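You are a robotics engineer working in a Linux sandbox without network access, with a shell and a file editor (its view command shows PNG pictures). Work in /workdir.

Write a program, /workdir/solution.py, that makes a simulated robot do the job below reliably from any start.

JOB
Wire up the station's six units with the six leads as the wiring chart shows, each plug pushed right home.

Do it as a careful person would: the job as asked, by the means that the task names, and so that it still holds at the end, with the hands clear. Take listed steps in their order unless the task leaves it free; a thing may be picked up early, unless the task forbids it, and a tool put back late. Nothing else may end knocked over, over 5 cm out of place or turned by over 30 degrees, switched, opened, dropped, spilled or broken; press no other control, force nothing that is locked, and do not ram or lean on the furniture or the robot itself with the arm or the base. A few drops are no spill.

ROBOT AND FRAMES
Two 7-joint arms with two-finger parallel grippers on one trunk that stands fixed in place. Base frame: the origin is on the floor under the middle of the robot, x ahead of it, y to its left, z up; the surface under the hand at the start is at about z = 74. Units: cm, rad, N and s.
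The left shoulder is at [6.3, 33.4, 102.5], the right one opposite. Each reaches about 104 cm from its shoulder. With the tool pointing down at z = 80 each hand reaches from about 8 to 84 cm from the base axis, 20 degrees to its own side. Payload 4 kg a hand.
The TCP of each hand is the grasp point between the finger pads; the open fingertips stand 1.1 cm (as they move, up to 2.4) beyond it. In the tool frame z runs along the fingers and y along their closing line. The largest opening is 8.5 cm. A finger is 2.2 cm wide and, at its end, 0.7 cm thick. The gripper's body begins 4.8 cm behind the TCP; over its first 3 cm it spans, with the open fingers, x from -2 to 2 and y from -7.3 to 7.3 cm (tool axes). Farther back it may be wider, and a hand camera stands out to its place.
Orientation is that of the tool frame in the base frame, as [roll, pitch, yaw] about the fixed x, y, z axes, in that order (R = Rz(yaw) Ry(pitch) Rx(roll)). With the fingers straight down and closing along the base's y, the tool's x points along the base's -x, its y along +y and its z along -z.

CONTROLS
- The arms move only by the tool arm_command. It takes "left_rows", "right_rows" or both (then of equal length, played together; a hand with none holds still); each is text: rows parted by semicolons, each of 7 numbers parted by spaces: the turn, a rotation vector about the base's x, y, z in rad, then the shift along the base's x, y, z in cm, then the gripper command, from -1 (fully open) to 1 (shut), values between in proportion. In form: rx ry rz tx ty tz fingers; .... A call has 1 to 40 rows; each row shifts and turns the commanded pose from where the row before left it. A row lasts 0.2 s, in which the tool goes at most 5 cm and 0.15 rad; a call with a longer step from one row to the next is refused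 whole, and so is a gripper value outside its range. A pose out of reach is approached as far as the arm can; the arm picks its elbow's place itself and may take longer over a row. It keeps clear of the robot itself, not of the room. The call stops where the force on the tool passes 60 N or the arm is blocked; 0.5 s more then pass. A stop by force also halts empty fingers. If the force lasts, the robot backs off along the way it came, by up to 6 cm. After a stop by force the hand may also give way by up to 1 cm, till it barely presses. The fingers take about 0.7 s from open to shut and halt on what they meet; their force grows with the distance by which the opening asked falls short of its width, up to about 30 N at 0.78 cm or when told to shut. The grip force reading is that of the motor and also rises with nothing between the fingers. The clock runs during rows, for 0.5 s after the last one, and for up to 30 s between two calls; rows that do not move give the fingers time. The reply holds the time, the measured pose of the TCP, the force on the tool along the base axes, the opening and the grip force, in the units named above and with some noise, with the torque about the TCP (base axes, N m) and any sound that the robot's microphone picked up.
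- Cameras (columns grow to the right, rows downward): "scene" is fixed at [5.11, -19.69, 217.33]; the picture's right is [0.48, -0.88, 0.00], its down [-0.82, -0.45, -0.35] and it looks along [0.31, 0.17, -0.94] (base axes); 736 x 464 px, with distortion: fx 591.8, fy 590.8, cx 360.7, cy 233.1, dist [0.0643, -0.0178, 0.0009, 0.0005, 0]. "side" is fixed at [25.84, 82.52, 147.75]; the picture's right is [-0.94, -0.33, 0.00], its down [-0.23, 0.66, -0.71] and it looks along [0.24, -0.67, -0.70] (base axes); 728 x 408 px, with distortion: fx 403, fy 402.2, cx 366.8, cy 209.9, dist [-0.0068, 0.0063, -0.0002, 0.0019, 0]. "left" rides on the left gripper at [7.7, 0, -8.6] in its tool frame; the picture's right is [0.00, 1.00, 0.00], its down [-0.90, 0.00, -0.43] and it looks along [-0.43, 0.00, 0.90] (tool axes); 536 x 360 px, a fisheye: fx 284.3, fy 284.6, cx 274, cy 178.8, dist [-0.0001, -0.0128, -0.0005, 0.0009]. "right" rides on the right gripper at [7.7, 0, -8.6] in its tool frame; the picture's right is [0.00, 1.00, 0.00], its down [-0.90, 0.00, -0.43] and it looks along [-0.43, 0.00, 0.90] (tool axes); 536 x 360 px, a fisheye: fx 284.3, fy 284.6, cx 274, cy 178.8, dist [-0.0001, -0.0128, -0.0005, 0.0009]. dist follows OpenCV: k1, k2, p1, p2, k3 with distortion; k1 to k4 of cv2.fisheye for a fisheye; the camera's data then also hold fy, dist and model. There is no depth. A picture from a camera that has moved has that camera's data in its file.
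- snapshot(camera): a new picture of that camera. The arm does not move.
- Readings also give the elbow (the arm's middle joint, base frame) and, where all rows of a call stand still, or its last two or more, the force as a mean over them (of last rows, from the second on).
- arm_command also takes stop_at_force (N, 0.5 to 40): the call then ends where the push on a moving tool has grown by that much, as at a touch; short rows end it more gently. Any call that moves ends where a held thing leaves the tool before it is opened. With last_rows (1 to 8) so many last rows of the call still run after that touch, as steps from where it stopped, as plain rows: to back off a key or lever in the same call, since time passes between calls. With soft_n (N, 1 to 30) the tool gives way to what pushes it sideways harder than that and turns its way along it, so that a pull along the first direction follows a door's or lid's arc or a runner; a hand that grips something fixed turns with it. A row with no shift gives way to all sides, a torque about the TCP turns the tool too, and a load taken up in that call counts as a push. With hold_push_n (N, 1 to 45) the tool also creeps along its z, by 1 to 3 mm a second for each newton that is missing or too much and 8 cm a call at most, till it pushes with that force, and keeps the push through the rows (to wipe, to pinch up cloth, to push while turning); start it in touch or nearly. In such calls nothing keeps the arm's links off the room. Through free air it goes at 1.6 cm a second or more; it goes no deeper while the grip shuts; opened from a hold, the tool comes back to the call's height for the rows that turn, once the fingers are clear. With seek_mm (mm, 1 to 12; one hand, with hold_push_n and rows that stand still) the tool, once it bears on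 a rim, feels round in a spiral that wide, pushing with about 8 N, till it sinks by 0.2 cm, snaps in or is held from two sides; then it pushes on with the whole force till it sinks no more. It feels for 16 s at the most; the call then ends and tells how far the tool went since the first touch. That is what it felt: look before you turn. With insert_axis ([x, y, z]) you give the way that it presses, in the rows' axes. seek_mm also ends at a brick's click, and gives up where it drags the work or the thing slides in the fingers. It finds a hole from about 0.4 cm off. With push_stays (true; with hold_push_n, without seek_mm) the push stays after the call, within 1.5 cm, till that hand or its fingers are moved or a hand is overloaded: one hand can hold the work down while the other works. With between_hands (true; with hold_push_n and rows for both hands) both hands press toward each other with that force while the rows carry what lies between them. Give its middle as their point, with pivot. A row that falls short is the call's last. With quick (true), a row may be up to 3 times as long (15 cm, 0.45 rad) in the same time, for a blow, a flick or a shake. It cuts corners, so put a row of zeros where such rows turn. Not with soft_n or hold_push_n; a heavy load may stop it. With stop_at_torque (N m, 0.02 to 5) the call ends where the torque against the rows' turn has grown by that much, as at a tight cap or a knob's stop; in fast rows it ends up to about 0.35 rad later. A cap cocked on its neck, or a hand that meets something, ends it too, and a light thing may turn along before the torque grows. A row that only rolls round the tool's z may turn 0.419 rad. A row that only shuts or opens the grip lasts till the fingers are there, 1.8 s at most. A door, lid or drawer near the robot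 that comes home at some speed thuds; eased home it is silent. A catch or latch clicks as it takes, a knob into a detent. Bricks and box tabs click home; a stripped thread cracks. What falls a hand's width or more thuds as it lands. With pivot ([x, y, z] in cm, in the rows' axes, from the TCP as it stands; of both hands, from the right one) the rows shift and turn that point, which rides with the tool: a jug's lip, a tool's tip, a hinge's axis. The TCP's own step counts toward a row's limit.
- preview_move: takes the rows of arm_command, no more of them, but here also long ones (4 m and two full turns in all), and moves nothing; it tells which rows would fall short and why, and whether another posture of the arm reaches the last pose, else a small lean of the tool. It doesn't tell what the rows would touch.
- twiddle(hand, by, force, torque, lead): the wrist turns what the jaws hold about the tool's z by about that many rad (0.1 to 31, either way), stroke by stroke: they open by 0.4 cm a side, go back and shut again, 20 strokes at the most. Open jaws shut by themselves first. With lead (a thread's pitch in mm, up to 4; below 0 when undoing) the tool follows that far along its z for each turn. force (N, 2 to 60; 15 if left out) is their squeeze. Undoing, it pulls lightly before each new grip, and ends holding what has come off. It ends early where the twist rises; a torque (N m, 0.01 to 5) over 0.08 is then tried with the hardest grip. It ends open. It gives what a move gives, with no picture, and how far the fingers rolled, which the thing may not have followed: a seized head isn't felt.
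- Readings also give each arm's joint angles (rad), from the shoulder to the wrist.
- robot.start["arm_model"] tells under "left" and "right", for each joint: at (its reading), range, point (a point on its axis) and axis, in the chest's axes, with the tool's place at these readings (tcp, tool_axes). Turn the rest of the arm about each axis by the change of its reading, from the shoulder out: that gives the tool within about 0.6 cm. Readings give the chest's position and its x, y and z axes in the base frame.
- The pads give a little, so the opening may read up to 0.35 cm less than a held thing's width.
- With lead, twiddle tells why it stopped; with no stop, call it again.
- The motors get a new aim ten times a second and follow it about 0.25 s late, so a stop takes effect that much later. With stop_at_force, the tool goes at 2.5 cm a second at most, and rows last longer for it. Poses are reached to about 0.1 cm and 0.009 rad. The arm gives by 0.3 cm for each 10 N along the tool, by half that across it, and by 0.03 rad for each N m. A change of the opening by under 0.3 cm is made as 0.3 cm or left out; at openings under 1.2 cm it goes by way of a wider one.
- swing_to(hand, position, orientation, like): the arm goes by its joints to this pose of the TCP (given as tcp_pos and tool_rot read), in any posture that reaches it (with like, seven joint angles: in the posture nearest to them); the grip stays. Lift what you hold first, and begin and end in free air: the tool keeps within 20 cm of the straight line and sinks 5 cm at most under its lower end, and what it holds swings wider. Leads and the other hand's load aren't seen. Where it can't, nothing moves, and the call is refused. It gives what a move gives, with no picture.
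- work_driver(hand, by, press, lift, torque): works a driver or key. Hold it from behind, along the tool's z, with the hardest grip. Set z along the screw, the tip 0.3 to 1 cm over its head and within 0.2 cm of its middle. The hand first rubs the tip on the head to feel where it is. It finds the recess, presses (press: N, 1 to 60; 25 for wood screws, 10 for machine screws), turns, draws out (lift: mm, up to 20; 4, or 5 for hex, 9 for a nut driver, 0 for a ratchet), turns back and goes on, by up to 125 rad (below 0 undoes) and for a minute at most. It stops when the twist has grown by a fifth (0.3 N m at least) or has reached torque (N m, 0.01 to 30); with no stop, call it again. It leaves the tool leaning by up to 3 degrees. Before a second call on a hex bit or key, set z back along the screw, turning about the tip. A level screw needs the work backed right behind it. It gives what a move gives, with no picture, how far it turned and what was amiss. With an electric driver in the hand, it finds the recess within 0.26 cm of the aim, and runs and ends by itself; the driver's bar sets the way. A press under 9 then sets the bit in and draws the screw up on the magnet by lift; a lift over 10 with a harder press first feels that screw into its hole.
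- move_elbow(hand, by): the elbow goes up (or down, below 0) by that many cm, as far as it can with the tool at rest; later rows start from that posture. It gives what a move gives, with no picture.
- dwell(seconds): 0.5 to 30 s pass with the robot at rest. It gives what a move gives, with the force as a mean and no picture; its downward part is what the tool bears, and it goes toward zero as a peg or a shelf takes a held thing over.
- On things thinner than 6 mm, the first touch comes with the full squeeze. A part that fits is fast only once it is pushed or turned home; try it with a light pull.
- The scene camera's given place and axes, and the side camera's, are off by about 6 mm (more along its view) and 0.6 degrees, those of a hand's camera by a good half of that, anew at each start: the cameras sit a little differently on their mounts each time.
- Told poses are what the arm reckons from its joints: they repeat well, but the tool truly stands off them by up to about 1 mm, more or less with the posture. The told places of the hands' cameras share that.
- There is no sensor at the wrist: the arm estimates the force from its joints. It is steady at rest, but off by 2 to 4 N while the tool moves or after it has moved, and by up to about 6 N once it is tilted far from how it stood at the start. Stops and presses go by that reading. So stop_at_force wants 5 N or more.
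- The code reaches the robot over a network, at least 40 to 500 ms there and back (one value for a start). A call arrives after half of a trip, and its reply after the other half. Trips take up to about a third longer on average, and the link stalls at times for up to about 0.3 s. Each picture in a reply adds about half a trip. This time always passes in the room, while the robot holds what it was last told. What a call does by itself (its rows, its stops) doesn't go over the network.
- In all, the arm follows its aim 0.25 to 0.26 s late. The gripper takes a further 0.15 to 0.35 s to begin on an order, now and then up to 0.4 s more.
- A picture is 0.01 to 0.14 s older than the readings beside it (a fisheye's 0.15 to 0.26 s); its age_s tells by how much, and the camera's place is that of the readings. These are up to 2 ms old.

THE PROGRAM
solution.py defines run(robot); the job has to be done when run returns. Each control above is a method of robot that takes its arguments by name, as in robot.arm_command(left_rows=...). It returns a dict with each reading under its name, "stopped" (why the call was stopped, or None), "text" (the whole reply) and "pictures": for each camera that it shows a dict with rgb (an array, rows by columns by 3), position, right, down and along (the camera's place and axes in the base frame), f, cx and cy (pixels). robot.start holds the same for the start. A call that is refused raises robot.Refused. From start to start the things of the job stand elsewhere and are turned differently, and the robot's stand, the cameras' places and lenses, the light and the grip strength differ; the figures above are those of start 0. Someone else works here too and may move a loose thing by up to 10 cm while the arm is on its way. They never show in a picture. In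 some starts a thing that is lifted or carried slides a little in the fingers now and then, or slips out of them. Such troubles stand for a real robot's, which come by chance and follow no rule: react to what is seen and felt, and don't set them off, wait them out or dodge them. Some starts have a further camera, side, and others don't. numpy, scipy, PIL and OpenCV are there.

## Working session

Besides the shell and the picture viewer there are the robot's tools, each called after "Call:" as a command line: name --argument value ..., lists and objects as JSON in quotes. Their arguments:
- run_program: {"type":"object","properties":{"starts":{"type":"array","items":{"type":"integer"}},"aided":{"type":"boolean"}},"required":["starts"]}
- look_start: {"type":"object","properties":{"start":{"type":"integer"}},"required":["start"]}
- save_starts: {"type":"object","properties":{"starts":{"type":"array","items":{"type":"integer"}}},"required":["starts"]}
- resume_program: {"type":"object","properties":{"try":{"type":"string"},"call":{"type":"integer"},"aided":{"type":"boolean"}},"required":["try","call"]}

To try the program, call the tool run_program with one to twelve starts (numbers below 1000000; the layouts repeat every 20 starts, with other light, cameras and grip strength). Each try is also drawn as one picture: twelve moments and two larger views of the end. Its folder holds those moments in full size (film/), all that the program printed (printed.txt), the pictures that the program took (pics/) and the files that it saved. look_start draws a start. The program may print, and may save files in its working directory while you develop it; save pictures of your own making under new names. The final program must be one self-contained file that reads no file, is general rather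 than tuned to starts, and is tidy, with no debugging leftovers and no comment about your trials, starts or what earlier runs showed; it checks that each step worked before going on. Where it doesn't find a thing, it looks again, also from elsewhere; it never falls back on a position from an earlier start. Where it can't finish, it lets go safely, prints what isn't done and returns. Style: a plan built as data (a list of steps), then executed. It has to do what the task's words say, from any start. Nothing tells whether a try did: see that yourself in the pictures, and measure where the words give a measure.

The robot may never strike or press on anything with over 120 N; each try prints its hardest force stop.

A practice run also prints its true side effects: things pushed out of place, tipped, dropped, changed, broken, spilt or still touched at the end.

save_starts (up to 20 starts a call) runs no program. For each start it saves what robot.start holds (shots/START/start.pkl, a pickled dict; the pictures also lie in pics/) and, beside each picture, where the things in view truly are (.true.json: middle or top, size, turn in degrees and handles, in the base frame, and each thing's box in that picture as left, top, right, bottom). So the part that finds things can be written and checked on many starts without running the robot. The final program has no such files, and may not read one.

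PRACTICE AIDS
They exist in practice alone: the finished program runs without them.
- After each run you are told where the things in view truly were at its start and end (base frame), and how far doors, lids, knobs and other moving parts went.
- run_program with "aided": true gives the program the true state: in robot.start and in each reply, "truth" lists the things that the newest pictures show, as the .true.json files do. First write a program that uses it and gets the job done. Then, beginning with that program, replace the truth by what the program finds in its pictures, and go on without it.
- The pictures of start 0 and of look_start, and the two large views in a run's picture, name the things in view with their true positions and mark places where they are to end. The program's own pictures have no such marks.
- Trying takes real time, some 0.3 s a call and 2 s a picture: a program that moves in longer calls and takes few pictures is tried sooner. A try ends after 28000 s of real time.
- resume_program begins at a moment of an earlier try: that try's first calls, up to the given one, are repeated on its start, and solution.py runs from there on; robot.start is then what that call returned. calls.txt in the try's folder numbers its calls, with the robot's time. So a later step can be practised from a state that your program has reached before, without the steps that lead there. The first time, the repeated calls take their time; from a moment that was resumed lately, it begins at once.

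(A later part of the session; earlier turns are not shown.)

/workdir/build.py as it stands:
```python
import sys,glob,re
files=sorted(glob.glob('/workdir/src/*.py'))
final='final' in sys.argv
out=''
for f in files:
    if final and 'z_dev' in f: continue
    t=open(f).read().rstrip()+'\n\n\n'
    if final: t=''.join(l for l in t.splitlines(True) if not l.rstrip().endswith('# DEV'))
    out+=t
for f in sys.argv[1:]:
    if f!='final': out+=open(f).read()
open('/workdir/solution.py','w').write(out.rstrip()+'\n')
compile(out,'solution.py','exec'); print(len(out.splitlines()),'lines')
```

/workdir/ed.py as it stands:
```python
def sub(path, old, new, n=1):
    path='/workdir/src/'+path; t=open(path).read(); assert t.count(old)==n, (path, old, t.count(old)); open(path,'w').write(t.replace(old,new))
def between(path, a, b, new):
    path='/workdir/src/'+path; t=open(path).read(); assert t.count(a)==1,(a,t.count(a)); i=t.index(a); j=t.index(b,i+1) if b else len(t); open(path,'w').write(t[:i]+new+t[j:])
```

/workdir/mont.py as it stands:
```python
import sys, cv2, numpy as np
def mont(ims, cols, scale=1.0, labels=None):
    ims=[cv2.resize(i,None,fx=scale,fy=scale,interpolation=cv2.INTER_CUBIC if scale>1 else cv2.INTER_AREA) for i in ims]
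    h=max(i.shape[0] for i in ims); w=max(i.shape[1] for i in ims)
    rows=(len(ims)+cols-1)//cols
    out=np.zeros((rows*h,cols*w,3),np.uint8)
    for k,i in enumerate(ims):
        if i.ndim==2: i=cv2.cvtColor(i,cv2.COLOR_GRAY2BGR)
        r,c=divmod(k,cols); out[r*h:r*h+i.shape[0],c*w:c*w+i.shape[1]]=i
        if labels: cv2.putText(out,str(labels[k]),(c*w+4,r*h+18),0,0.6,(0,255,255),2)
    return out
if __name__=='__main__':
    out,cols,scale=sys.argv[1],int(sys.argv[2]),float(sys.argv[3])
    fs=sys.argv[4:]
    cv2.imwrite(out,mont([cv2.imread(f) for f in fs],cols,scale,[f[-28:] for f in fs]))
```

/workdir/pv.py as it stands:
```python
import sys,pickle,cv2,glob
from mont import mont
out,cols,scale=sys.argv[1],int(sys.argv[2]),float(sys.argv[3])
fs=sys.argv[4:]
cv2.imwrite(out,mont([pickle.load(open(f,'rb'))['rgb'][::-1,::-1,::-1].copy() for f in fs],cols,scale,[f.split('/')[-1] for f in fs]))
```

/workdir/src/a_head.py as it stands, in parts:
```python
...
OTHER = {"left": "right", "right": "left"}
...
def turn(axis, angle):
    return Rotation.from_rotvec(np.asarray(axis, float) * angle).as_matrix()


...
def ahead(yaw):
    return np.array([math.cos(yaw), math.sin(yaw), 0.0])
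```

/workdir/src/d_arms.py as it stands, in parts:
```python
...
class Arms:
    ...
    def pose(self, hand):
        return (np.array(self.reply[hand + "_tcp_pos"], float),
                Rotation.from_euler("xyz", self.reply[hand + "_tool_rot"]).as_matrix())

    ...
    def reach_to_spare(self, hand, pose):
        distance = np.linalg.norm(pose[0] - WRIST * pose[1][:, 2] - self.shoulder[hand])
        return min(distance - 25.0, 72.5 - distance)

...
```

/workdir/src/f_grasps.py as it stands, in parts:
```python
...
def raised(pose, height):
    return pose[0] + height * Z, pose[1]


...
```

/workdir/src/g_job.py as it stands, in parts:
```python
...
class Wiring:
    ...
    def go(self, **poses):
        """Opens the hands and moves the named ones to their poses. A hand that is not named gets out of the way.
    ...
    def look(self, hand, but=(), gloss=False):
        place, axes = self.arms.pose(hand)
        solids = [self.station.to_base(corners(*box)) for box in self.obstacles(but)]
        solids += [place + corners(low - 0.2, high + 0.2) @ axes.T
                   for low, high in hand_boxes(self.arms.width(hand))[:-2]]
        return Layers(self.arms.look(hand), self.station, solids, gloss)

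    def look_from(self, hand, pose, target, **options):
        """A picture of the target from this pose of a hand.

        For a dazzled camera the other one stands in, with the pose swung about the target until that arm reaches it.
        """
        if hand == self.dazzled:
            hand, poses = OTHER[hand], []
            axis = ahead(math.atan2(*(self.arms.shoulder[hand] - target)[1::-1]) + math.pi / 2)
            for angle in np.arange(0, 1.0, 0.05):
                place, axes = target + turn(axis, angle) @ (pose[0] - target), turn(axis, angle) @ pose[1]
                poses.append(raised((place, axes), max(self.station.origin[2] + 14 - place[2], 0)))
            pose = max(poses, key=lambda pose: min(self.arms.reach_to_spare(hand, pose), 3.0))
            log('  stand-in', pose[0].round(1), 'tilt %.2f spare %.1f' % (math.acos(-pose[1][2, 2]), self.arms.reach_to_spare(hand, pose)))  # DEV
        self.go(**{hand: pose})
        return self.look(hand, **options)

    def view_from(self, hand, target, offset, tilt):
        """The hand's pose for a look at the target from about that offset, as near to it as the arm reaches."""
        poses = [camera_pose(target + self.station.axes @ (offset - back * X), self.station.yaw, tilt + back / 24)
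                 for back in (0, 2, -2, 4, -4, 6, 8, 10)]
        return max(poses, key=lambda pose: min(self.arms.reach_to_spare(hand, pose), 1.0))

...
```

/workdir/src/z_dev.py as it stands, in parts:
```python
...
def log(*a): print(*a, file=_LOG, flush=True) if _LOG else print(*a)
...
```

```bash
cd /workdir && cat src/d_arms.py src/z_dev.py src/b_view.py
```

```text
# ---------------------------------------------------------------- the arms

FULL_OPENING = 8.5
TOUCH = 7  # N, the force that ends a careful move
CAMERA = np.array([7.6, 0.0, -8.6])  # the hand camera's place in the tool's frame
WRIST = 31.0  # from the TCP back to the wrist's centre
# With the wrist turned over like this, the last joint is in the middle of its range when the hand faces ahead.
POSTURE = [-0.7, 0.35, -0.95, 1.6, -2.85, -1.3, -0.3]


class Arms:
    """Moves the hands through poses (place, axes), and keeps track of what they were last told."""

    def __init__(self, robot):
        self.robot, self.reply, self.sounds = robot, robot.start, ""
        self.aim = {hand: self.pose(hand) for hand in HANDS}
        self.opening = {hand: FULL_OPENING for hand in HANDS}
        self.mount = {hand: np.zeros(6) for hand in HANDS}
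        chest, axes = np.array(self.reply["chest position"]), np.array(self.reply["chest axes"])
        self.shoulder = {hand: chest + self.reply["arm_model"][hand]["point"][1] @ axes for hand in HANDS}

    def pose(self, hand):
        return (np.array(self.reply[hand + "_tcp_pos"], float),
                Rotation.from_euler("xyz", self.reply[hand + "_tool_rot"]).as_matrix())

    def width(self, hand):
        return self.reply[hand + "_grip_width"]

    def listen(self, reply):
        self.sounds += " ".join(line for line in reply["text"].splitlines() if line.startswith("heard"))
        return reply

    def heard(self, sound):
        """Whether this sound has come since it was last asked for."""
        came, self.sounds = sound in self.sounds, self.sounds.replace(sound, "")
        return came

    def in_posture(self, hand):
        joints = self.reply[hand + "_joint angles"]
        return joints[5] < 0 and abs(joints[6]) < 2.0

    def reach_to_spare(self, hand, pose):
        distance = np.linalg.norm(pose[0] - WRIST * pose[1][:, 2] - self.shoulder[hand])
        return min(distance - 25.0, 72.5 - distance)

    def can_follow(self, hand, *poses):
        rows = self.text(hand, self.rows(hand, poses, 100.0, 0.5))
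        return "fall short" not in self.listen(self.robot.preview_move(**{hand + "_rows": rows}))["text"]

    def swing(self, hand, place):
        """Goes to the working posture, fingers down and facing ahead."""
        self.reply = self.robot.swing_to(hand=hand, position=[float(value) for value in place],
                                         orientation=[math.pi, 0.0, math.pi], like=POSTURE)
        self.aim[hand] = self.pose(hand)

    def rows(self, hand, poses, step=4.0, spin=0.13):
        """Rows that lead through the poses. A wide turn goes by way of facing ahead, within the wrist's range."""
        path, rows = [self.aim[hand]], []
        for place, axes in poses:
            yaws = yaw_of(path[-1][1]), yaw_of(axes)
            if abs(yaws[0] - yaws[1]) > 2.8:
                path.append(((path[-1][0] + place) / 2, tool_axes(np.mean(yaws), 0.1)))
            path.append((place, axes))
        for (place, axes), (next_place, next_axes) in zip(path, path[1:]):
            shift, twist = next_place - place, Rotation.from_matrix(next_axes @ axes.T).as_rotvec()
            count = max(1, math.ceil(max(np.linalg.norm(shift) / step, np.linalg.norm(twist) / spin)))
            rows += [np.concatenate([twist, shift]) / count] * count
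        return rows

    def text(self, hand, rows):
        fingers = 1 - 2 * self.opening[hand] / FULL_OPENING
        return "; ".join(" ".join("%.5f" % value for value in (*row, fingers)) for row in rows)

    def send(self, rows, **options):
        """Plays the rows of one or both hands. Returns why they were stopped, or None."""
        count = max(map(len, rows.values()))
        rows = {hand: list(part) + [np.zeros(6)] * (count - len(part)) for hand, part in rows.items()}
        for first in range(0, count, 40):
            parts = {hand: part[first:first + 40] for hand, part in rows.items()}
            self.reply = self.listen(self.robot.arm_command(
                **{hand + "_rows": self.text(hand, part) for hand, part in parts.items()}, **options))
            trace(self, parts, options)  # DEV
            cut_short = self.reply["stopped"] or "out of reach" in self.reply["text"]
            for hand, part in parts.items():
                place, axes = self.aim[hand]
                for row in part:
                    place, axes = place + row[3:], Rotation.from_rotvec(row[:3]).as_matrix() @ axes
                self.aim[hand] = self.pose(hand) if cut_short else (place, axes)
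            if cut_short:
                break
        return self.reply["stopped"]

    def move(self, hand, *poses, step=4.0, spin=0.13, **options):
        return self.send({hand: self.rows(hand, poses, step, spin)}, **options)

    def creep(self, hand, *poses, step=0.5):
        """Moves until something resists. Returns whether it did.

        The force reading jumps when the arm sets off, so a touch counts once it has come twice at one place.
        """
        for pose in poses:
            touches = []
            while self.move(hand, pose, step=step, stop_at_force=TOUCH):
                touches.append(self.pose(hand)[0])
                again = len(touches) > 1 and np.linalg.norm(touches[-1] - touches[-2]) < 0.7
                if again or len(touches) > 2 or "as was asked" not in self.reply["text"]:
                    return True
        return False

    def reach(self, hand, pose, step=2.0):
        """Goes to a pose in free air, and makes up for what the hand then stands off it."""
        for _ in range(3):
            stopped = self.send({hand: self.rows(hand, [pose], step) + [np.zeros(6)]})
            place, axes = self.pose(hand)
            if np.linalg.norm(place - pose[0]) < 0.12 and Rotation.from_matrix(axes @ pose[1].T).magnitude() < 0.02:
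                return
            self.aim[hand] = place, axes
            if stopped:
                break
        if np.linalg.norm(place - pose[0]) > 0.25:
            raise Setback("the %s hand does not get there" % hand)

    def rest(self, hand, rows=1, **options):
        return self.send({hand: [np.zeros(6)] * rows}, **options)

    def grip(self, hand, opening):
        self.opening[hand] = opening
        return self.rest(hand)

    def look(self, hand):
        picture = self.listen(self.robot.snapshot(camera=hand))
        keep(self, hand, picture)  # DEV
        return View(picture["pictures"][hand], self.mount[hand])


def camera_pose(place, yaw, tilt):
    """The hand's pose that brings its camera to this place."""
    axes = tool_axes(yaw, tilt)
    return place - axes @ CAMERA, axes
# ---- DEV helpers
import pickle, time, traceback
class TimeUp(Exception): pass
_N = [0]; TAG = ['']; _LOG = open('trace.txt', 'w') if __name__ != 'sol' else None
def trace(arms, parts, options):
    r = arms.reply
    extra = [l[:150] for l in r['text'].split('\n') if not any(l.startswith(k) for k in ('left_', 'right_', 'chest', 't:', 'left joints', 'right joints'))]
    for h, p in parts.items():
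        _LOG.write('t=%.1f %s n=%d d=%s o=%.2f %s -> %s %s F %s T %s w %.2f gf %.1f J %s %s\n' % (r['t'], h, len(p), np.sum(p, 0).round(2).tolist(), arms.opening[h], options or '', r[h+'_tcp_pos'], r[h+'_tool_rot'], r[h+'_ft_force'], r[h+'_ft_torque'], r[h+'_grip_width'], r[h+'_grasp_force'], np.round(r[h+'_joint angles'], 1).tolist(), extra))
    _LOG.flush()
TRUTH = [None]; FORCE = [None]
def keep(arms, h, r):
    p = dict(r['pictures'][h]); p['tcp'], p['tool'] = arms.pose(h); p['width'] = arms.width(h); p['truth'] = r.get('truth'); p['mount'] = arms.mount[h].copy(); p['hand'] = h; p['t'] = arms.reply['t']
    p['poses'] = {k: arms.pose(k) for k in HANDS}
    TRUTH[0] = r.get('truth')
    name = 'p%03d_%s_%s.pkl' % (_N[0], h, TAG[0]); _N[0] += 1
    _LOG.write('   picture %s\n' % name)
    pickle.dump(p, open(name, 'wb'))

def log(*a): print(*a, file=_LOG, flush=True) if _LOG else print(*a)
def mark(s): print(s, end=' ', flush=True)
def truth_of(plug):
    ts = [t for t in TRUTH[0] or [] if t['name'] == plug.colour+' plug']
    if not ts: return ''
    t = min(ts, key=lambda t: np.linalg.norm(plug.place-t['centre']))
    return 'err %s yaw %.2f pitch %.2f tilt %s size %s' % (((plug.place-t['centre']) @ turn(Z, plug.yaw)).round(2), wrap(plug.yaw-math.radians(t['yaw']+90)), plug.pitch, t.get('tilt'), t['size'])
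# ---------------------------------------------------------------- pictures

class View:
    """A hand camera's picture: fisheye geometry, and colours balanced to the table's."""

    def __init__(self, picture, mount=None):
        u, _, v = np.linalg.svd(np.array([picture["right"], picture["down"], picture["along"]], float))
        self.told_axes, self.told_place = u @ v, np.array(picture["position"], float)
        self.focal = np.array([picture["f"], picture.get("fy", picture["f"])])
        self.centre = np.array([picture["cx"], picture["cy"]])
        self.dist = np.array(picture["dist"], float)
        self.set_mount(np.zeros(6) if mount is None else mount)
        rgb = np.asarray(picture["rgb"], np.float32)
        self.size = np.array(rgb.shape[1::-1])
        self.table = self.table_colour(cv2.GaussianBlur(rgb, (0, 0), 1.0))
        self.image = rgb / self.table * TABLE_COLOUR

    def table_colour(self, rgb):
        """The colour that this camera gives the table: the commonest hue below the hand, but for dark things."""
        pixels = np.stack(np.meshgrid(*[np.arange(0, count, 4) for count in self.size]), -1)
        colours, spots = np.maximum(rgb[::4, ::4], 1), self.on_level(pixels, TABLE_Z)
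        lit = colours.mean(-1) > 0.45 * np.percentile(colours.mean(-1), 80)
        hues = np.log(colours[..., ::2] / colours[..., 1:2])
        sample = hues[lit & (abs(spots[..., 0] - 52) < 20) & (abs(spots[..., 1] + 8) < 55)][::5]
        if len(sample) < 20:
            raise Setback("the picture shows no table")
        commonest = sample[(cdist(sample, sample) < 0.04).sum(1).argmax()]
        return np.median(colours[lit & (np.linalg.norm(hues - commonest, axis=-1) < 0.1)], 0)

    def set_mount(self, mount):
        """mount: how far the camera is off its told pose; a shift and a turn in its own axes."""
        self.place = self.told_place + mount[:3] @ self.told_axes
        self.axes = Rotation.from_rotvec(mount[3:]).as_matrix() @ self.told_axes

    def bend(self, angle):
        a, k = angle * angle, self.dist
        return 1 + a * (k[0] + a * (k[1] + a * (k[2] + a * k[3])))

    def pixel(self, points):
        q = (np.asarray(points, float) - self.place) @ self.axes.T
        radius = np.hypot(q[..., 0], q[..., 1]) + 1e-9
        angle = np.minimum(np.arctan2(radius, q[..., 2]), 1.6)
        return q[..., :2] * (angle * self.bend(angle) / radius)[..., None] * self.focal + self.centre

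    def ray(self, pixels):
        m = (np.asarray(pixels, float) - self.centre) / self.focal
        radius = np.hypot(m[..., 0], m[..., 1]) + 1e-9
        angle = radius
        for _ in range(5):
            angle = radius / self.bend(angle)
        return np.concatenate([m * (np.sin(angle) / radius)[..., None], np.cos(angle)[..., None]], -1) @ self.axes

    def on_level(self, pixels, z):
        ray = self.ray(pixels)
        return self.place + ray * ((z - self.place[2]) / np.minimum(ray[..., 2], -0.05))[..., None]

    def shows(self, points, margin=6):
        pixels = self.pixel(points)
        inside = ((pixels > margin) & (pixels < self.size - margin)).all(-1)
        return inside & (np.linalg.norm(pixels - self.centre, axis=-1) < 1.02 * self.focal[0] - margin)

    def sample(self, layer, points, outside=0.0, blend=cv2.INTER_LINEAR):
        """The layer's values at a 2-D array of points."""
        pixels = self.pixel(points).astype(np.float32)
        return cv2.remap(layer, pixels[..., 0], pixels[..., 1], blend, borderValue=(outside,) * 3)


def grid(origin, first, second, steps_first, steps_second):
    return origin + steps_first[:, None, None] * first + steps_second[None, :, None] * second


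def tint(colours):
    """Warmth, greenness and brightness, scaled so that 1 is a clear difference."""
    red, green, blue = np.moveaxis(np.asarray(colours, np.float32), -1, 0)
    total = red + green + blue + 0.15
    return np.stack([8 * (red - blue) / total, 6 * (2 * green - red - blue) / total, 1.5 * np.log(total)], -1)
```

```bash
cd /workdir && cat > /tmp/e.py <<'EOF'
from ed import *
old = open('src/g_job.py').read()
a = old.index('    def look_from(self')
b = old.index('    def view_from(self')
new = '''    def look_from(self, hand, pose, target, **options):
        """Brings a hand to this pose, and returns its picture of the target.

        For a dazzled camera the other one stands in, with the pose swung about the target until that arm reaches it.
        """
        if hand != self.dazzled:
            self.go(**{hand: pose})
            return self.look(hand, **options)
        other, poses = OTHER[hand], []
        axis = ahead(math.atan2(*(self.arms.shoulder[other] - target)[1::-1]) + math.pi / 2)
        for angle in np.arange(0, 1.0, 0.05):
            place, axes = target + turn(axis, angle) @ (pose[0] - target), turn(axis, angle) @ pose[1]
            poses.append(raised((place, axes), max(self.station.origin[2] + 14 - place[2], 0)))
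        swung = max(poses, key=lambda swung: min(self.arms.reach_to_spare(other, swung), 3.0))
        log('  stand-in', swung[0].round(1), 'tilt %.2f spare %.1f' % (math.acos(-swung[1][2, 2]), self.arms.reach_to_spare(other, swung)))  # DEV
        picture = self.look_from(other, swung, target, **options)
        self.go()
        self.go(**{hand: pose})
        return picture

'''
open('src/g_job.py','w').write(old[:a]+new+old[b:])
EOF
PYTHONPATH=. python3 /tmp/e.py && python3 build.py; grep -n "def find_station" -A32 src/c_station.py; grep -n "def calibrate" -A50 src/c_station.py
```

```text
1660 lines
25:def find_station(views):
26-    """Slides a coloured model of the row over the table. Returns the best place and how well it fits."""
27-    points, colours = [], []
28-    for unit in UNITS.values():
29-        for y in unit.y + np.linspace(-1, 1, 7) * (unit.width / 2 - 0.4):
30-            top = [((x, y, unit.height), unit.colour) for x in np.linspace(0.4, unit.depth - 0.8, 4)]
31-            front = [((0, y, z), 0.7 * np.array(unit.colour)) for z in (0.5, 1.5, unit.height - 0.6)]
32-            for point, colour in top + front + [((x, y, 0), 0.85 * TABLE_COLOUR) for x in (-0.5, -1.5)]:
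33-                points.append(point)
34-                colours.append(colour)
35-    points, colours = np.array(points) + TABLE_Z * Z, tint(colours)
36-    layers = [tint(view.image) for view in views]
37-
38-    def fit(poses):
39-        cos, sin = np.cos(poses[:, 2:]), np.sin(poses[:, 2:])
40-        placed = np.stack([poses[:, :1] + cos * points[:, 0] - sin * points[:, 1],
41-                           poses[:, 1:2] + sin * points[:, 0] + cos * points[:, 1],
42-                           np.broadcast_to(points[:, 2], (len(poses), len(points)))], -1)
43-        return np.mean([np.exp(-((view.sample(layer, placed, 9.0) - colours) ** 2).sum(-1)).mean(-1)
44-                        for view, layer in zip(views, layers)], 0)
45-
46-    poses = np.array([(x, y, yaw) for x in np.arange(40, 86, 2.0) for y in np.arange(-36, 30, 2.0)
47-                      for yaw in np.arange(-3, 4) * 0.08])
48-    best = poses[np.concatenate([fit(part) for part in np.array_split(poses, 10)]).argmax()]
49-    simplex = best + np.vstack([np.zeros(3), np.diag([1.0, 1.0, 0.03])])
50-    result = minimize(lambda pose: -fit(pose[None])[0], best, method="Nelder-Mead",
51-                      options={"initial_simplex": simplex, "xatol": 0.01, "fatol": 1e-3})
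52-    return Station(*result.x), -result.fun
53-
54-
55-def find_mouth(view, station, name, reach):
56-    """Looks for a socket's dark mouth in its pale frame. Returns its pixel, or None."""
57-    kind, place, step = SOCKETS[name][0], station.sockets[name], 0.05
79:def calibrate(station, views):
80-    """Fits the station, its sockets and both cameras' mounts to the socket mouths that the views show.
81-
82-    Returns the station, the mounts, and the sockets that were seen at least twice where the fit puts them.
83-    """
84-    names, mounts = list(SOCKETS), {}
85-    slack = np.concatenate([[5.0, 5.0, 0.2, 0.02], np.tile([0.4] * 3 + [0.007] * 3, 2),
86-                            np.tile([0.03, 0.06, 0.03], len(names))])
87-    first = np.concatenate([station.origin[:2], [station.yaw, station.origin[2]], np.zeros(len(slack) - 4)])
88-
89-    def apply(change):
90-        values = first + change
91-        fitted = Station(*values[:4])
92-        for name, offset in zip(names, values[16:].reshape(-1, 3)):
93-            fitted.sockets[name] += fitted.axes @ offset
94-        for hand, mount in zip(HANDS, values[4:16].reshape(2, 6)):
95-            mounts[hand] = mount
96-            for view in views[hand]:
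97-                view.set_mount(mount)
98-        return fitted
99-
100-    def errors(change):
101-        fitted = apply(change)
102-        return np.array([view.pixel(fitted.sockets[name]) - pixel for view, name, pixel in marks]).reshape(-1, 2)
103-
104-    change = np.zeros(len(slack))
105-    for reach in (1.5, 0.4):
106-        station = apply(change)
107-        marks = [(view, name, find_mouth(view, station, name, reach)) for hand in HANDS for view in views[hand]
108-                 for name in names if np.linalg.norm(station.sockets[name] - view.place) < 33]
109-        marks = [mark for mark in marks if mark[2] is not None]
110-        change = least_squares(lambda values: np.concatenate([2 * errors(values).ravel(), values / slack]),
111-                               change, x_scale=slack, loss="soft_l1").x
112-    good = [mark[1] for mark, error in zip(marks, errors(change)) if np.linalg.norm(error) < 1.5]
113-    return apply(change), mounts, {name for name in names if good.count(name) >= 2}
114-
115-
```

Call:
run_program --starts '[1065]' --aided true

```text
start 1065: the program ran to its end; ended at 1598 s after 686 calls; force stops 0; side effects: none; picture: runs/056_start1065/film.png
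truly, at the start (base frame, cm): yellow lead middle [44.3, 1.4, 74.3]; yellow plug middle [48.0, 17.3, 74.7], turned -13.0 degrees; yellow plug middle [40.5, -14.4, 74.7], turned 167.0 degrees; white lead middle [34.8, 13.8, 74.3]; white plug middle [32.3, 29.9, 74.7], turned 10.0 degrees; white plug middle [37.7, -2.2, 74.7], turned -170.0 degrees; red lead middle [40.2, 21.0, 74.2]; red plug middle [39.7, 36.9, 74.6], turned 2.0 degrees; red plug middle [41.1, 4.9, 74.6], turned -177.0 degrees; green lead middle [51.6, -32.5, 74.2]; green plug middle [53.7, -16.7, 74.5], turned -8.0 degrees; green plug middle [49.4, -48.3, 74.5], turned 172.0 degrees; orange lead middle [44.2, -32.8, 74.2]; orange plug middle [49.4, -17.7, 74.6], turned -19.0 degrees; orange plug middle [39.1, -47.9, 74.6], turned 161.0 degrees; black lead middle [30.9, -31.2, 74.2]
truly, at the end (base frame, cm): yellow lead middle [46.9, 22.8, 76.6]; yellow plug middle [55.5, 26.5, 78.0], turned -90.0 degrees; yellow plug middle [55.5, 16.5, 78.0], turned -90.0 degrees; white lead middle [47.0, 4.6, 76.8]; white plug middle [55.5, 8.5, 78.0], turned -90.0 degrees; white plug middle [55.5, -0.7, 78.0], turned -90.0 degrees; red lead middle [47.0, -11.5, 76.8]; red plug middle [55.3, -5.0, 78.0], turned -89.0 degrees; red plug middle [55.3, -18.7, 78.0], turned -90.0 degrees; green lead middle [48.8, -20.8, 76.9]; green plug middle [55.2, -9.3, 78.0], turned -90.0 degrees; green plug middle [55.3, -32.5, 78.0], turned -91.0 degrees; orange lead middle [47.1, -31.2, 76.5]; orange plug middle [55.3, -23.3, 78.0], turned -89.0 degrees; orange plug middle [55.3, -36.5, 77.9], turned -89.0 degrees; black lead middle [46.7, -47.0, 76.6]
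y+ !(e than the plug's body) Setback with the yellow lead: the fingers hold something else than the plug's body.
y~ y+ w+ w+ o> g+ g+ o+ o+ b+ b+ r~ r+ r+ All twelve plugs are in.
t 1597.9
```

```bash
cd /workdir; cp -r src old/src_056; grep -v "^t=" runs/056_start1065/trace.txt | cut -c1-200 | head -120
```

```text
station [ 57.19 -11.37  74.  ] 0.54
  stand-in [ 42.4  12.7 101. ] tilt 0.05 spare 5.8
   picture p000_right_survey.pkl
   picture p001_right_survey.pkl
table [np.float64(73.9742323350227), np.float64(74.0442323350227)]
   picture p002_left_cal.pkl
   picture p003_right_cal.pkl
   picture p004_left_cal.pkl
   picture p005_right_cal.pkl
   picture p006_left_cal.pkl
   picture p007_right_cal.pkl
   picture p008_left_cal.pkl
   picture p009_right_cal.pkl
   picture p010_left_cal.pkl
   picture p011_right_cal.pkl
sockets [ 56.92 -11.39  74.01] 0.0021 13
  stand-in [ 42.   12.6 101. ] tilt 0.05 spare 6.0
   picture p012_right_survey.pkl
   picture p013_right_survey.pkl
#### room for yellow []
  stand-in [ 42.   12.6 101. ] tilt 0.05 spare 6.0
   picture p014_right_survey.pkl
   picture p015_right_survey.pkl
## yellow [([-16.2, -2.9], -1.8, 0.89), ([-8.6, 28.6], 1.3, 0.84)]
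  stand-in [52.  15.5 89.4] tilt 0.13 spare 4.2
   picture p016_right_over.pkl
  stand-in [46.8  8.2 88.1] tilt 0.00 spare 11.8
   picture p017_right_aside.pkl
  stand-in [42.  18.8 88. ] tilt 0.00 spare 6.8
   picture p018_right_flank.pkl
  fit 0.85 0.83 p 0.01 z -0.12 yellow err [-0.03 -0.2  -0.1 ] yaw -0.02 pitch 0.01 tilt 90 size [1.5, 1.4, 5.1]
  body left ('CAMERA', 'NET') cost 0.00 lean 0.0 open 2.9
  down [ 0.03 -0.04  0.04]
   picture p019_left_shut.pkl
  width 1.51
   picture p020_left_held.pkl
  seek True [ 0.14 -0.02  0.11]
  stand-in [56.7 23.2 90.6] tilt 0.35 spare 4.7
   picture p021_right_seated.pkl
  seated ('CAMERA', 'NET') 0.00 [0. 0. 0.] err [-0.07  0.1   0.01] yaw 0.00 pitch 0.00 tilt 89 size [1.5, 1.4, 5.1]
  stand-in [56.4 25.7 92.5] tilt 0.40 spare 4.1
   picture p022_right_seated.pkl
  seated ('CAMERA', 'NET') 0.00 [0. 0. 0.] err [-0.07  0.1   0.01] yaw 0.00 pitch 0.00 tilt 89 size [1.5, 1.4, 5.1]
  stand-in [57.5 20.  90.9] tilt 0.30 spare 4.8
   picture p023_right_seated.pkl
  seated ('CAMERA', 'NET') 0.92 [0.18 0.11 0.  ] err [-0.07  0.1   0.01] yaw 0.00 pitch 0.00 tilt 89 size [1.5, 1.4, 5.1]
  stand-in [ 42.   12.6 101. ] tilt 0.05 spare 6.0
   picture p024_right_survey.pkl
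   picture p025_right_survey.pkl
## yellow [([-16.7, 13.6], -1.56, 0.9)]
  stand-in [45.5  2.2 89.1] tilt 0.15 spare 13.1
   picture p026_right_over.pkl
  stand-in [38.7 11.2 88.1] tilt 0.00 spare 14.6
   picture p027_right_aside.pkl
  stand-in [33.8  2.1 88. ] tilt 0.00 spare 23.1
   picture p028_right_flank.pkl
  fit 0.87 0.83 p -0.04 z 0.09 yellow err [-0.3   0.06  0.1 ] yaw -0.00 pitch -0.04 tilt 90 size [1.5, 1.4, 5.1]
  body left ('SWITCH', '1') cost 0.82 lean 0.0 open 2.9
  down [0.04 0.07 0.04]
   picture p029_left_shut.pkl
  width 2.0
  SETBACK Setback("the fingers hold something else than the plug's body") 
  stand-in [ 41.8  21.2 100.7] tilt 0.13 spare 4.3
   picture p030_right_survey.pkl
   picture p031_right_survey.pkl
## yellow [([-16.9, 13.8], -1.57, 0.9)]
  stand-in [45.2  2.4 89.1] tilt 0.15 spare 13.1
   picture p032_right_over.pkl
  stand-in [38.6 -6.7 88.1] tilt 0.00 spare 20.4
   picture p033_right_aside.pkl
  stand-in [33.6  2.6 88. ] tilt 0.00 spare 23.4
   picture p034_right_flank.pkl
  fit 0.82 0.83 p -0.03 z 0.08 yellow err [-0.22  0.15  0.09] yaw -0.01 pitch -0.03 tilt 90 size [1.5, 1.4, 5.1]
  sleeve 0 12.6
  by body left cost 0.30 [-16.9  13.1   2.6]
  down [-0.02 -0.04 -0.01]
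   picture p035_left_shut.pkl
  width 1.51
  spot [-8.8 16.2  2.6] yaw 1.87 span 21.2 swerve 0.0 refused 0
   picture p036_left_tow.pkl
  stand-in [ 41.8  21.2 100.7] tilt 0.13 spare 4.3
   picture p037_right_survey.pkl
   picture p038_right_survey.pkl
## yellow [([-9.0, 16.8], -1.15, 0.85)]
  stand-in [53.1  5.4 89.1] tilt 0.15 spare 5.5
   picture p039_right_over.pkl
  stand-in [46.3 14.4 88.1] tilt 0.00 spare 7.7
   picture p040_right_aside.pkl
  stand-in [41.9  2.9 88. ] tilt 0.00 spare 18.7
   picture p041_right_flank.pkl
  fit 0.84 0.80 p -0.03 z 0.13 yellow err [-0.22  0.05  0.14] yaw 0.02 pitch -0.03 tilt 90 size [1.5, 1.4, 5.1]
  body left ('SWITCH', '1') cost 0.00 lean 0.0 open 2.9
  down [-0.02 -0.05 -0.04]
   picture p042_left_shut.pkl
  width 1.51
   picture p043_left_held.pkl
  seek True [ 0.09 -0.03  0.06]
  stand-in [57.8 14.8 90.7] tilt 0.20 spare 5.1
   picture p044_right_seated.pkl
  seated ('SWITCH', '1') 0.94 [0.19 0.02 0.  ] err [-0.04  0.11  0.01] yaw 0.00 pitch 0.00 tilt 89 size [1.5, 1.4, 5.1]
  stand-in [ 42.   12.6 101. ] tilt 0.05 spare 6.0
   picture p045_right_survey.pkl
   picture p046_right_survey.pkl
## white [([-18.9, 9.0], -1.4, 0.87), ([-24.5, 41.9], 1.74, 0.88)]
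    snag yellow 0.0 0.0 0.0
  stand-in [ 42.   12.6 101. ] tilt 0.05 spare 6.0
   picture p047_right_survey.pkl
   picture p048_right_survey.pkl
#### room for white []
  stand-in [ 42.   12.6 101. ] tilt 0.05 spare 6.0
   picture p049_right_survey.pkl
   picture p050_right_survey.pkl
## white [([-19.0, 9.0], -1.4, 0.87), ([-24.5, 41.9], 1.74, 0.88)]
   picture p051_right_over.pkl
   picture p052_right_aside.pkl
   picture p053_right_flank.pkl
  fit 0.83 0.75 p 0.02 z 0.13 white err [-0.2   0.18  0.14] yaw 0.01 pitch 0.02 tilt 90 size [1.5, 1.4, 5.1]
  body right ('INTERFACE', 'NET') cost 0.00 lean 0.0 open 2.9
  down [ 0.01  0.07 -0.03]
   picture p054_right_shut.pkl
```

View /workdir/runs/056_start1065/film.png

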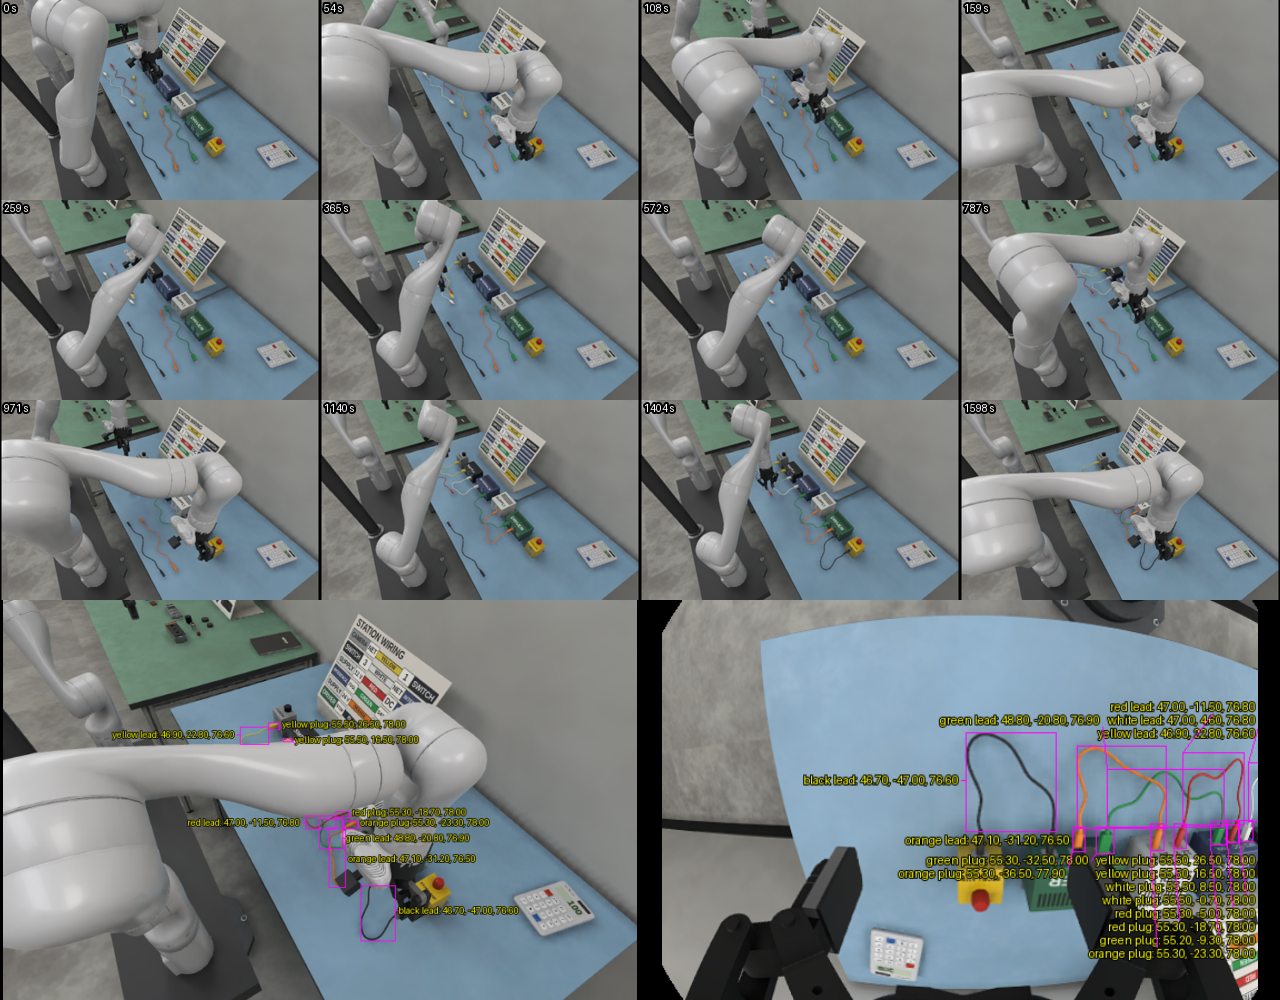

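```bash
cd /workdir && python3 pv.py v.png 2 1.0 runs/056_start1065/p021_right_seated.pkl runs/056_start1065/p022_right_seated.pkl runs/056_start1065/p023_right_seated.pkl runs/056_start1065/p044_right_seated.pkl; grep -E "seated \(|pressed|SETBACK" runs/056_start1065/trace.txt | cut -c1-140
```

```text
  seated ('CAMERA', 'NET') 0.00 [0. 0. 0.] err [-0.07  0.1   0.01] yaw 0.00 pitch 0.00 tilt 89 size [1.5, 1.4, 5.1]
  seated ('CAMERA', 'NET') 0.00 [0. 0. 0.] err [-0.07  0.1   0.01] yaw 0.00 pitch 0.00 tilt 89 size [1.5, 1.4, 5.1]
  seated ('CAMERA', 'NET') 0.92 [0.18 0.11 0.  ] err [-0.07  0.1   0.01] yaw 0.00 pitch 0.00 tilt 89 size [1.5, 1.4, 5.1]
  SETBACK Setback("the fingers hold something else than the plug's body") 
  seated ('SWITCH', '1') 0.94 [0.19 0.02 0.  ] err [-0.04  0.11  0.01] yaw 0.00 pitch 0.00 tilt 89 size [1.5, 1.4, 5.1]
  seated ('INTERFACE', 'NET') 0.94 [0.11 0.03 0.  ] err [-0.01  0.12 -0.08] yaw 0.00 pitch 0.00 tilt 89 size [1.5, 1.4, 5.1]
  seated ('SWITCH', '3') 0.94 [0.1  0.03 0.  ] err [-0.03  0.11  0.01] yaw 0.00 pitch 0.00 tilt 89 size [1.5, 1.4, 5.1]
  seated ('DRIVER', 'DATA') 0.94 [ 0.1  -0.04  0.  ] err [0.16 0.11 0.01] yaw 0.00 pitch 0.00 tilt 89 size [1.7, 1.1, 4.9]
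  seated ('INTERFACE', 'TOOL') 0.94 [0.12 0.   0.  ] err [0.22 0.12 0.01] yaw 0.00 pitch 0.00 tilt 89 size [1.7, 1.1, 4.9]
  seated ('SUPPLY', '24 V') 0.95 [ 0.16 -0.04  0.  ] err [0.1  0.11 0.11] yaw -0.02 pitch 0.00 tilt 92 size [1.2, 1.2, 5.0]
  seated ('DRIVER', 'DC') 0.94 [ 0.12 -0.04  0.  ] err [0.12 0.1  0.11] yaw -0.02 pitch 0.00 tilt 92 size [1.2, 1.2, 5.0]
  seated ('STOP LAMP', 'IN') 0.88 [ 0.13 -0.02  0.  ] 
  seated ('DRIVER', 'STOP') 0.85 [ 0.09 -0.01  0.  ] 
  seated ('SUPPLY', '12 V') 0.95 [ 0.13 -0.02  0.  ] err [0.08 0.13 0.01] yaw 0.00 pitch 0.00 tilt 89 size [1.2, 1.2, 5.0]
  seated ('INTERFACE', 'DC') 0.93 [ 0.15 -0.04  0.  ] err [0.05 0.13 0.02] yaw -0.02 pitch 0.00 tilt 89 size [1.2, 1.2, 5.0]
  seated ('CAMERA', 'NET') 0.00 [0. 0. 0.] err [-0.07  0.1   0.01] yaw 0.00 pitch 0.00 tilt 90 size [1.5, 1.4, 5.1]
  seated ('CAMERA', 'NET') 0.00 [0. 0. 0.] err [-0.07  0.1   0.01] yaw 0.00 pitch 0.00 tilt 90 size [1.5, 1.4, 5.1]
  seated ('CAMERA', 'NET') 0.92 [0.34 0.15 0.  ] err [-0.07  0.1   0.01] yaw 0.00 pitch 0.00 tilt 90 size [1.5, 1.4, 5.1]
  seated ('SWITCH', '1') 0.94 [0.27 0.03 0.  ] err [-0.04  0.11  0.01] yaw 0.00 pitch 0.00 tilt 89 size [1.5, 1.4, 5.1]
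  seated ('SWITCH', '3') 0.94 [0.1  0.03 0.  ] err [-0.03  0.11  0.01] yaw 0.00 pitch 0.00 tilt 89 size [1.5, 1.4, 5.1]
  seated ('INTERFACE', 'NET') 0.94 [ 0.06 -0.02  0.  ] err [-0.01  0.12  0.02] yaw 0.00 pitch 0.00 tilt 89 size [1.5, 1.4, 5.1]
  seated ('SUPPLY', '12 V') 0.95 [ 0.15 -0.02  0.  ] err [0.08 0.13 0.01] yaw 0.00 pitch 0.00 tilt 89 size [1.2, 1.2, 5.0]
  seated ('INTERFACE', 'DC') 0.93 [ 0.16 -0.04  0.  ] err [0.05 0.13 0.02] yaw -0.02 pitch 0.00 tilt 89 size [1.2, 1.2, 5.0]
  seated ('INTERFACE', 'TOOL') 0.95 [0.09 0.02 0.  ] err [0.22 0.12 0.01] yaw 0.00 pitch 0.00 tilt 90 size [1.7, 1.1, 4.9]
  seated ('DRIVER', 'DATA') 0.95 [ 0.1  -0.03  0.  ] err [0.16 0.11 0.01] yaw 0.02 pitch 0.00 tilt 90 size [1.7, 1.1, 4.9]
  seated ('SUPPLY', '24 V') 0.94 [ 0.15 -0.03  0.  ] err [0.1  0.11 0.01] yaw -0.02 pitch 0.00 tilt 91 size [1.2, 1.2, 5.0]
  seated ('DRIVER', 'DC') 0.93 [0.14 0.01 0.  ] err [0.12 0.1  0.11] yaw -0.02 pitch 0.00 tilt 92 size [1.2, 1.2, 5.0]
  seated ('DRIVER', 'STOP') 0.85 [0.13 0.01 0.  ] 
  seated ('STOP LAMP', 'IN') 0.87 [ 0.1 -0.   0. ] 
```

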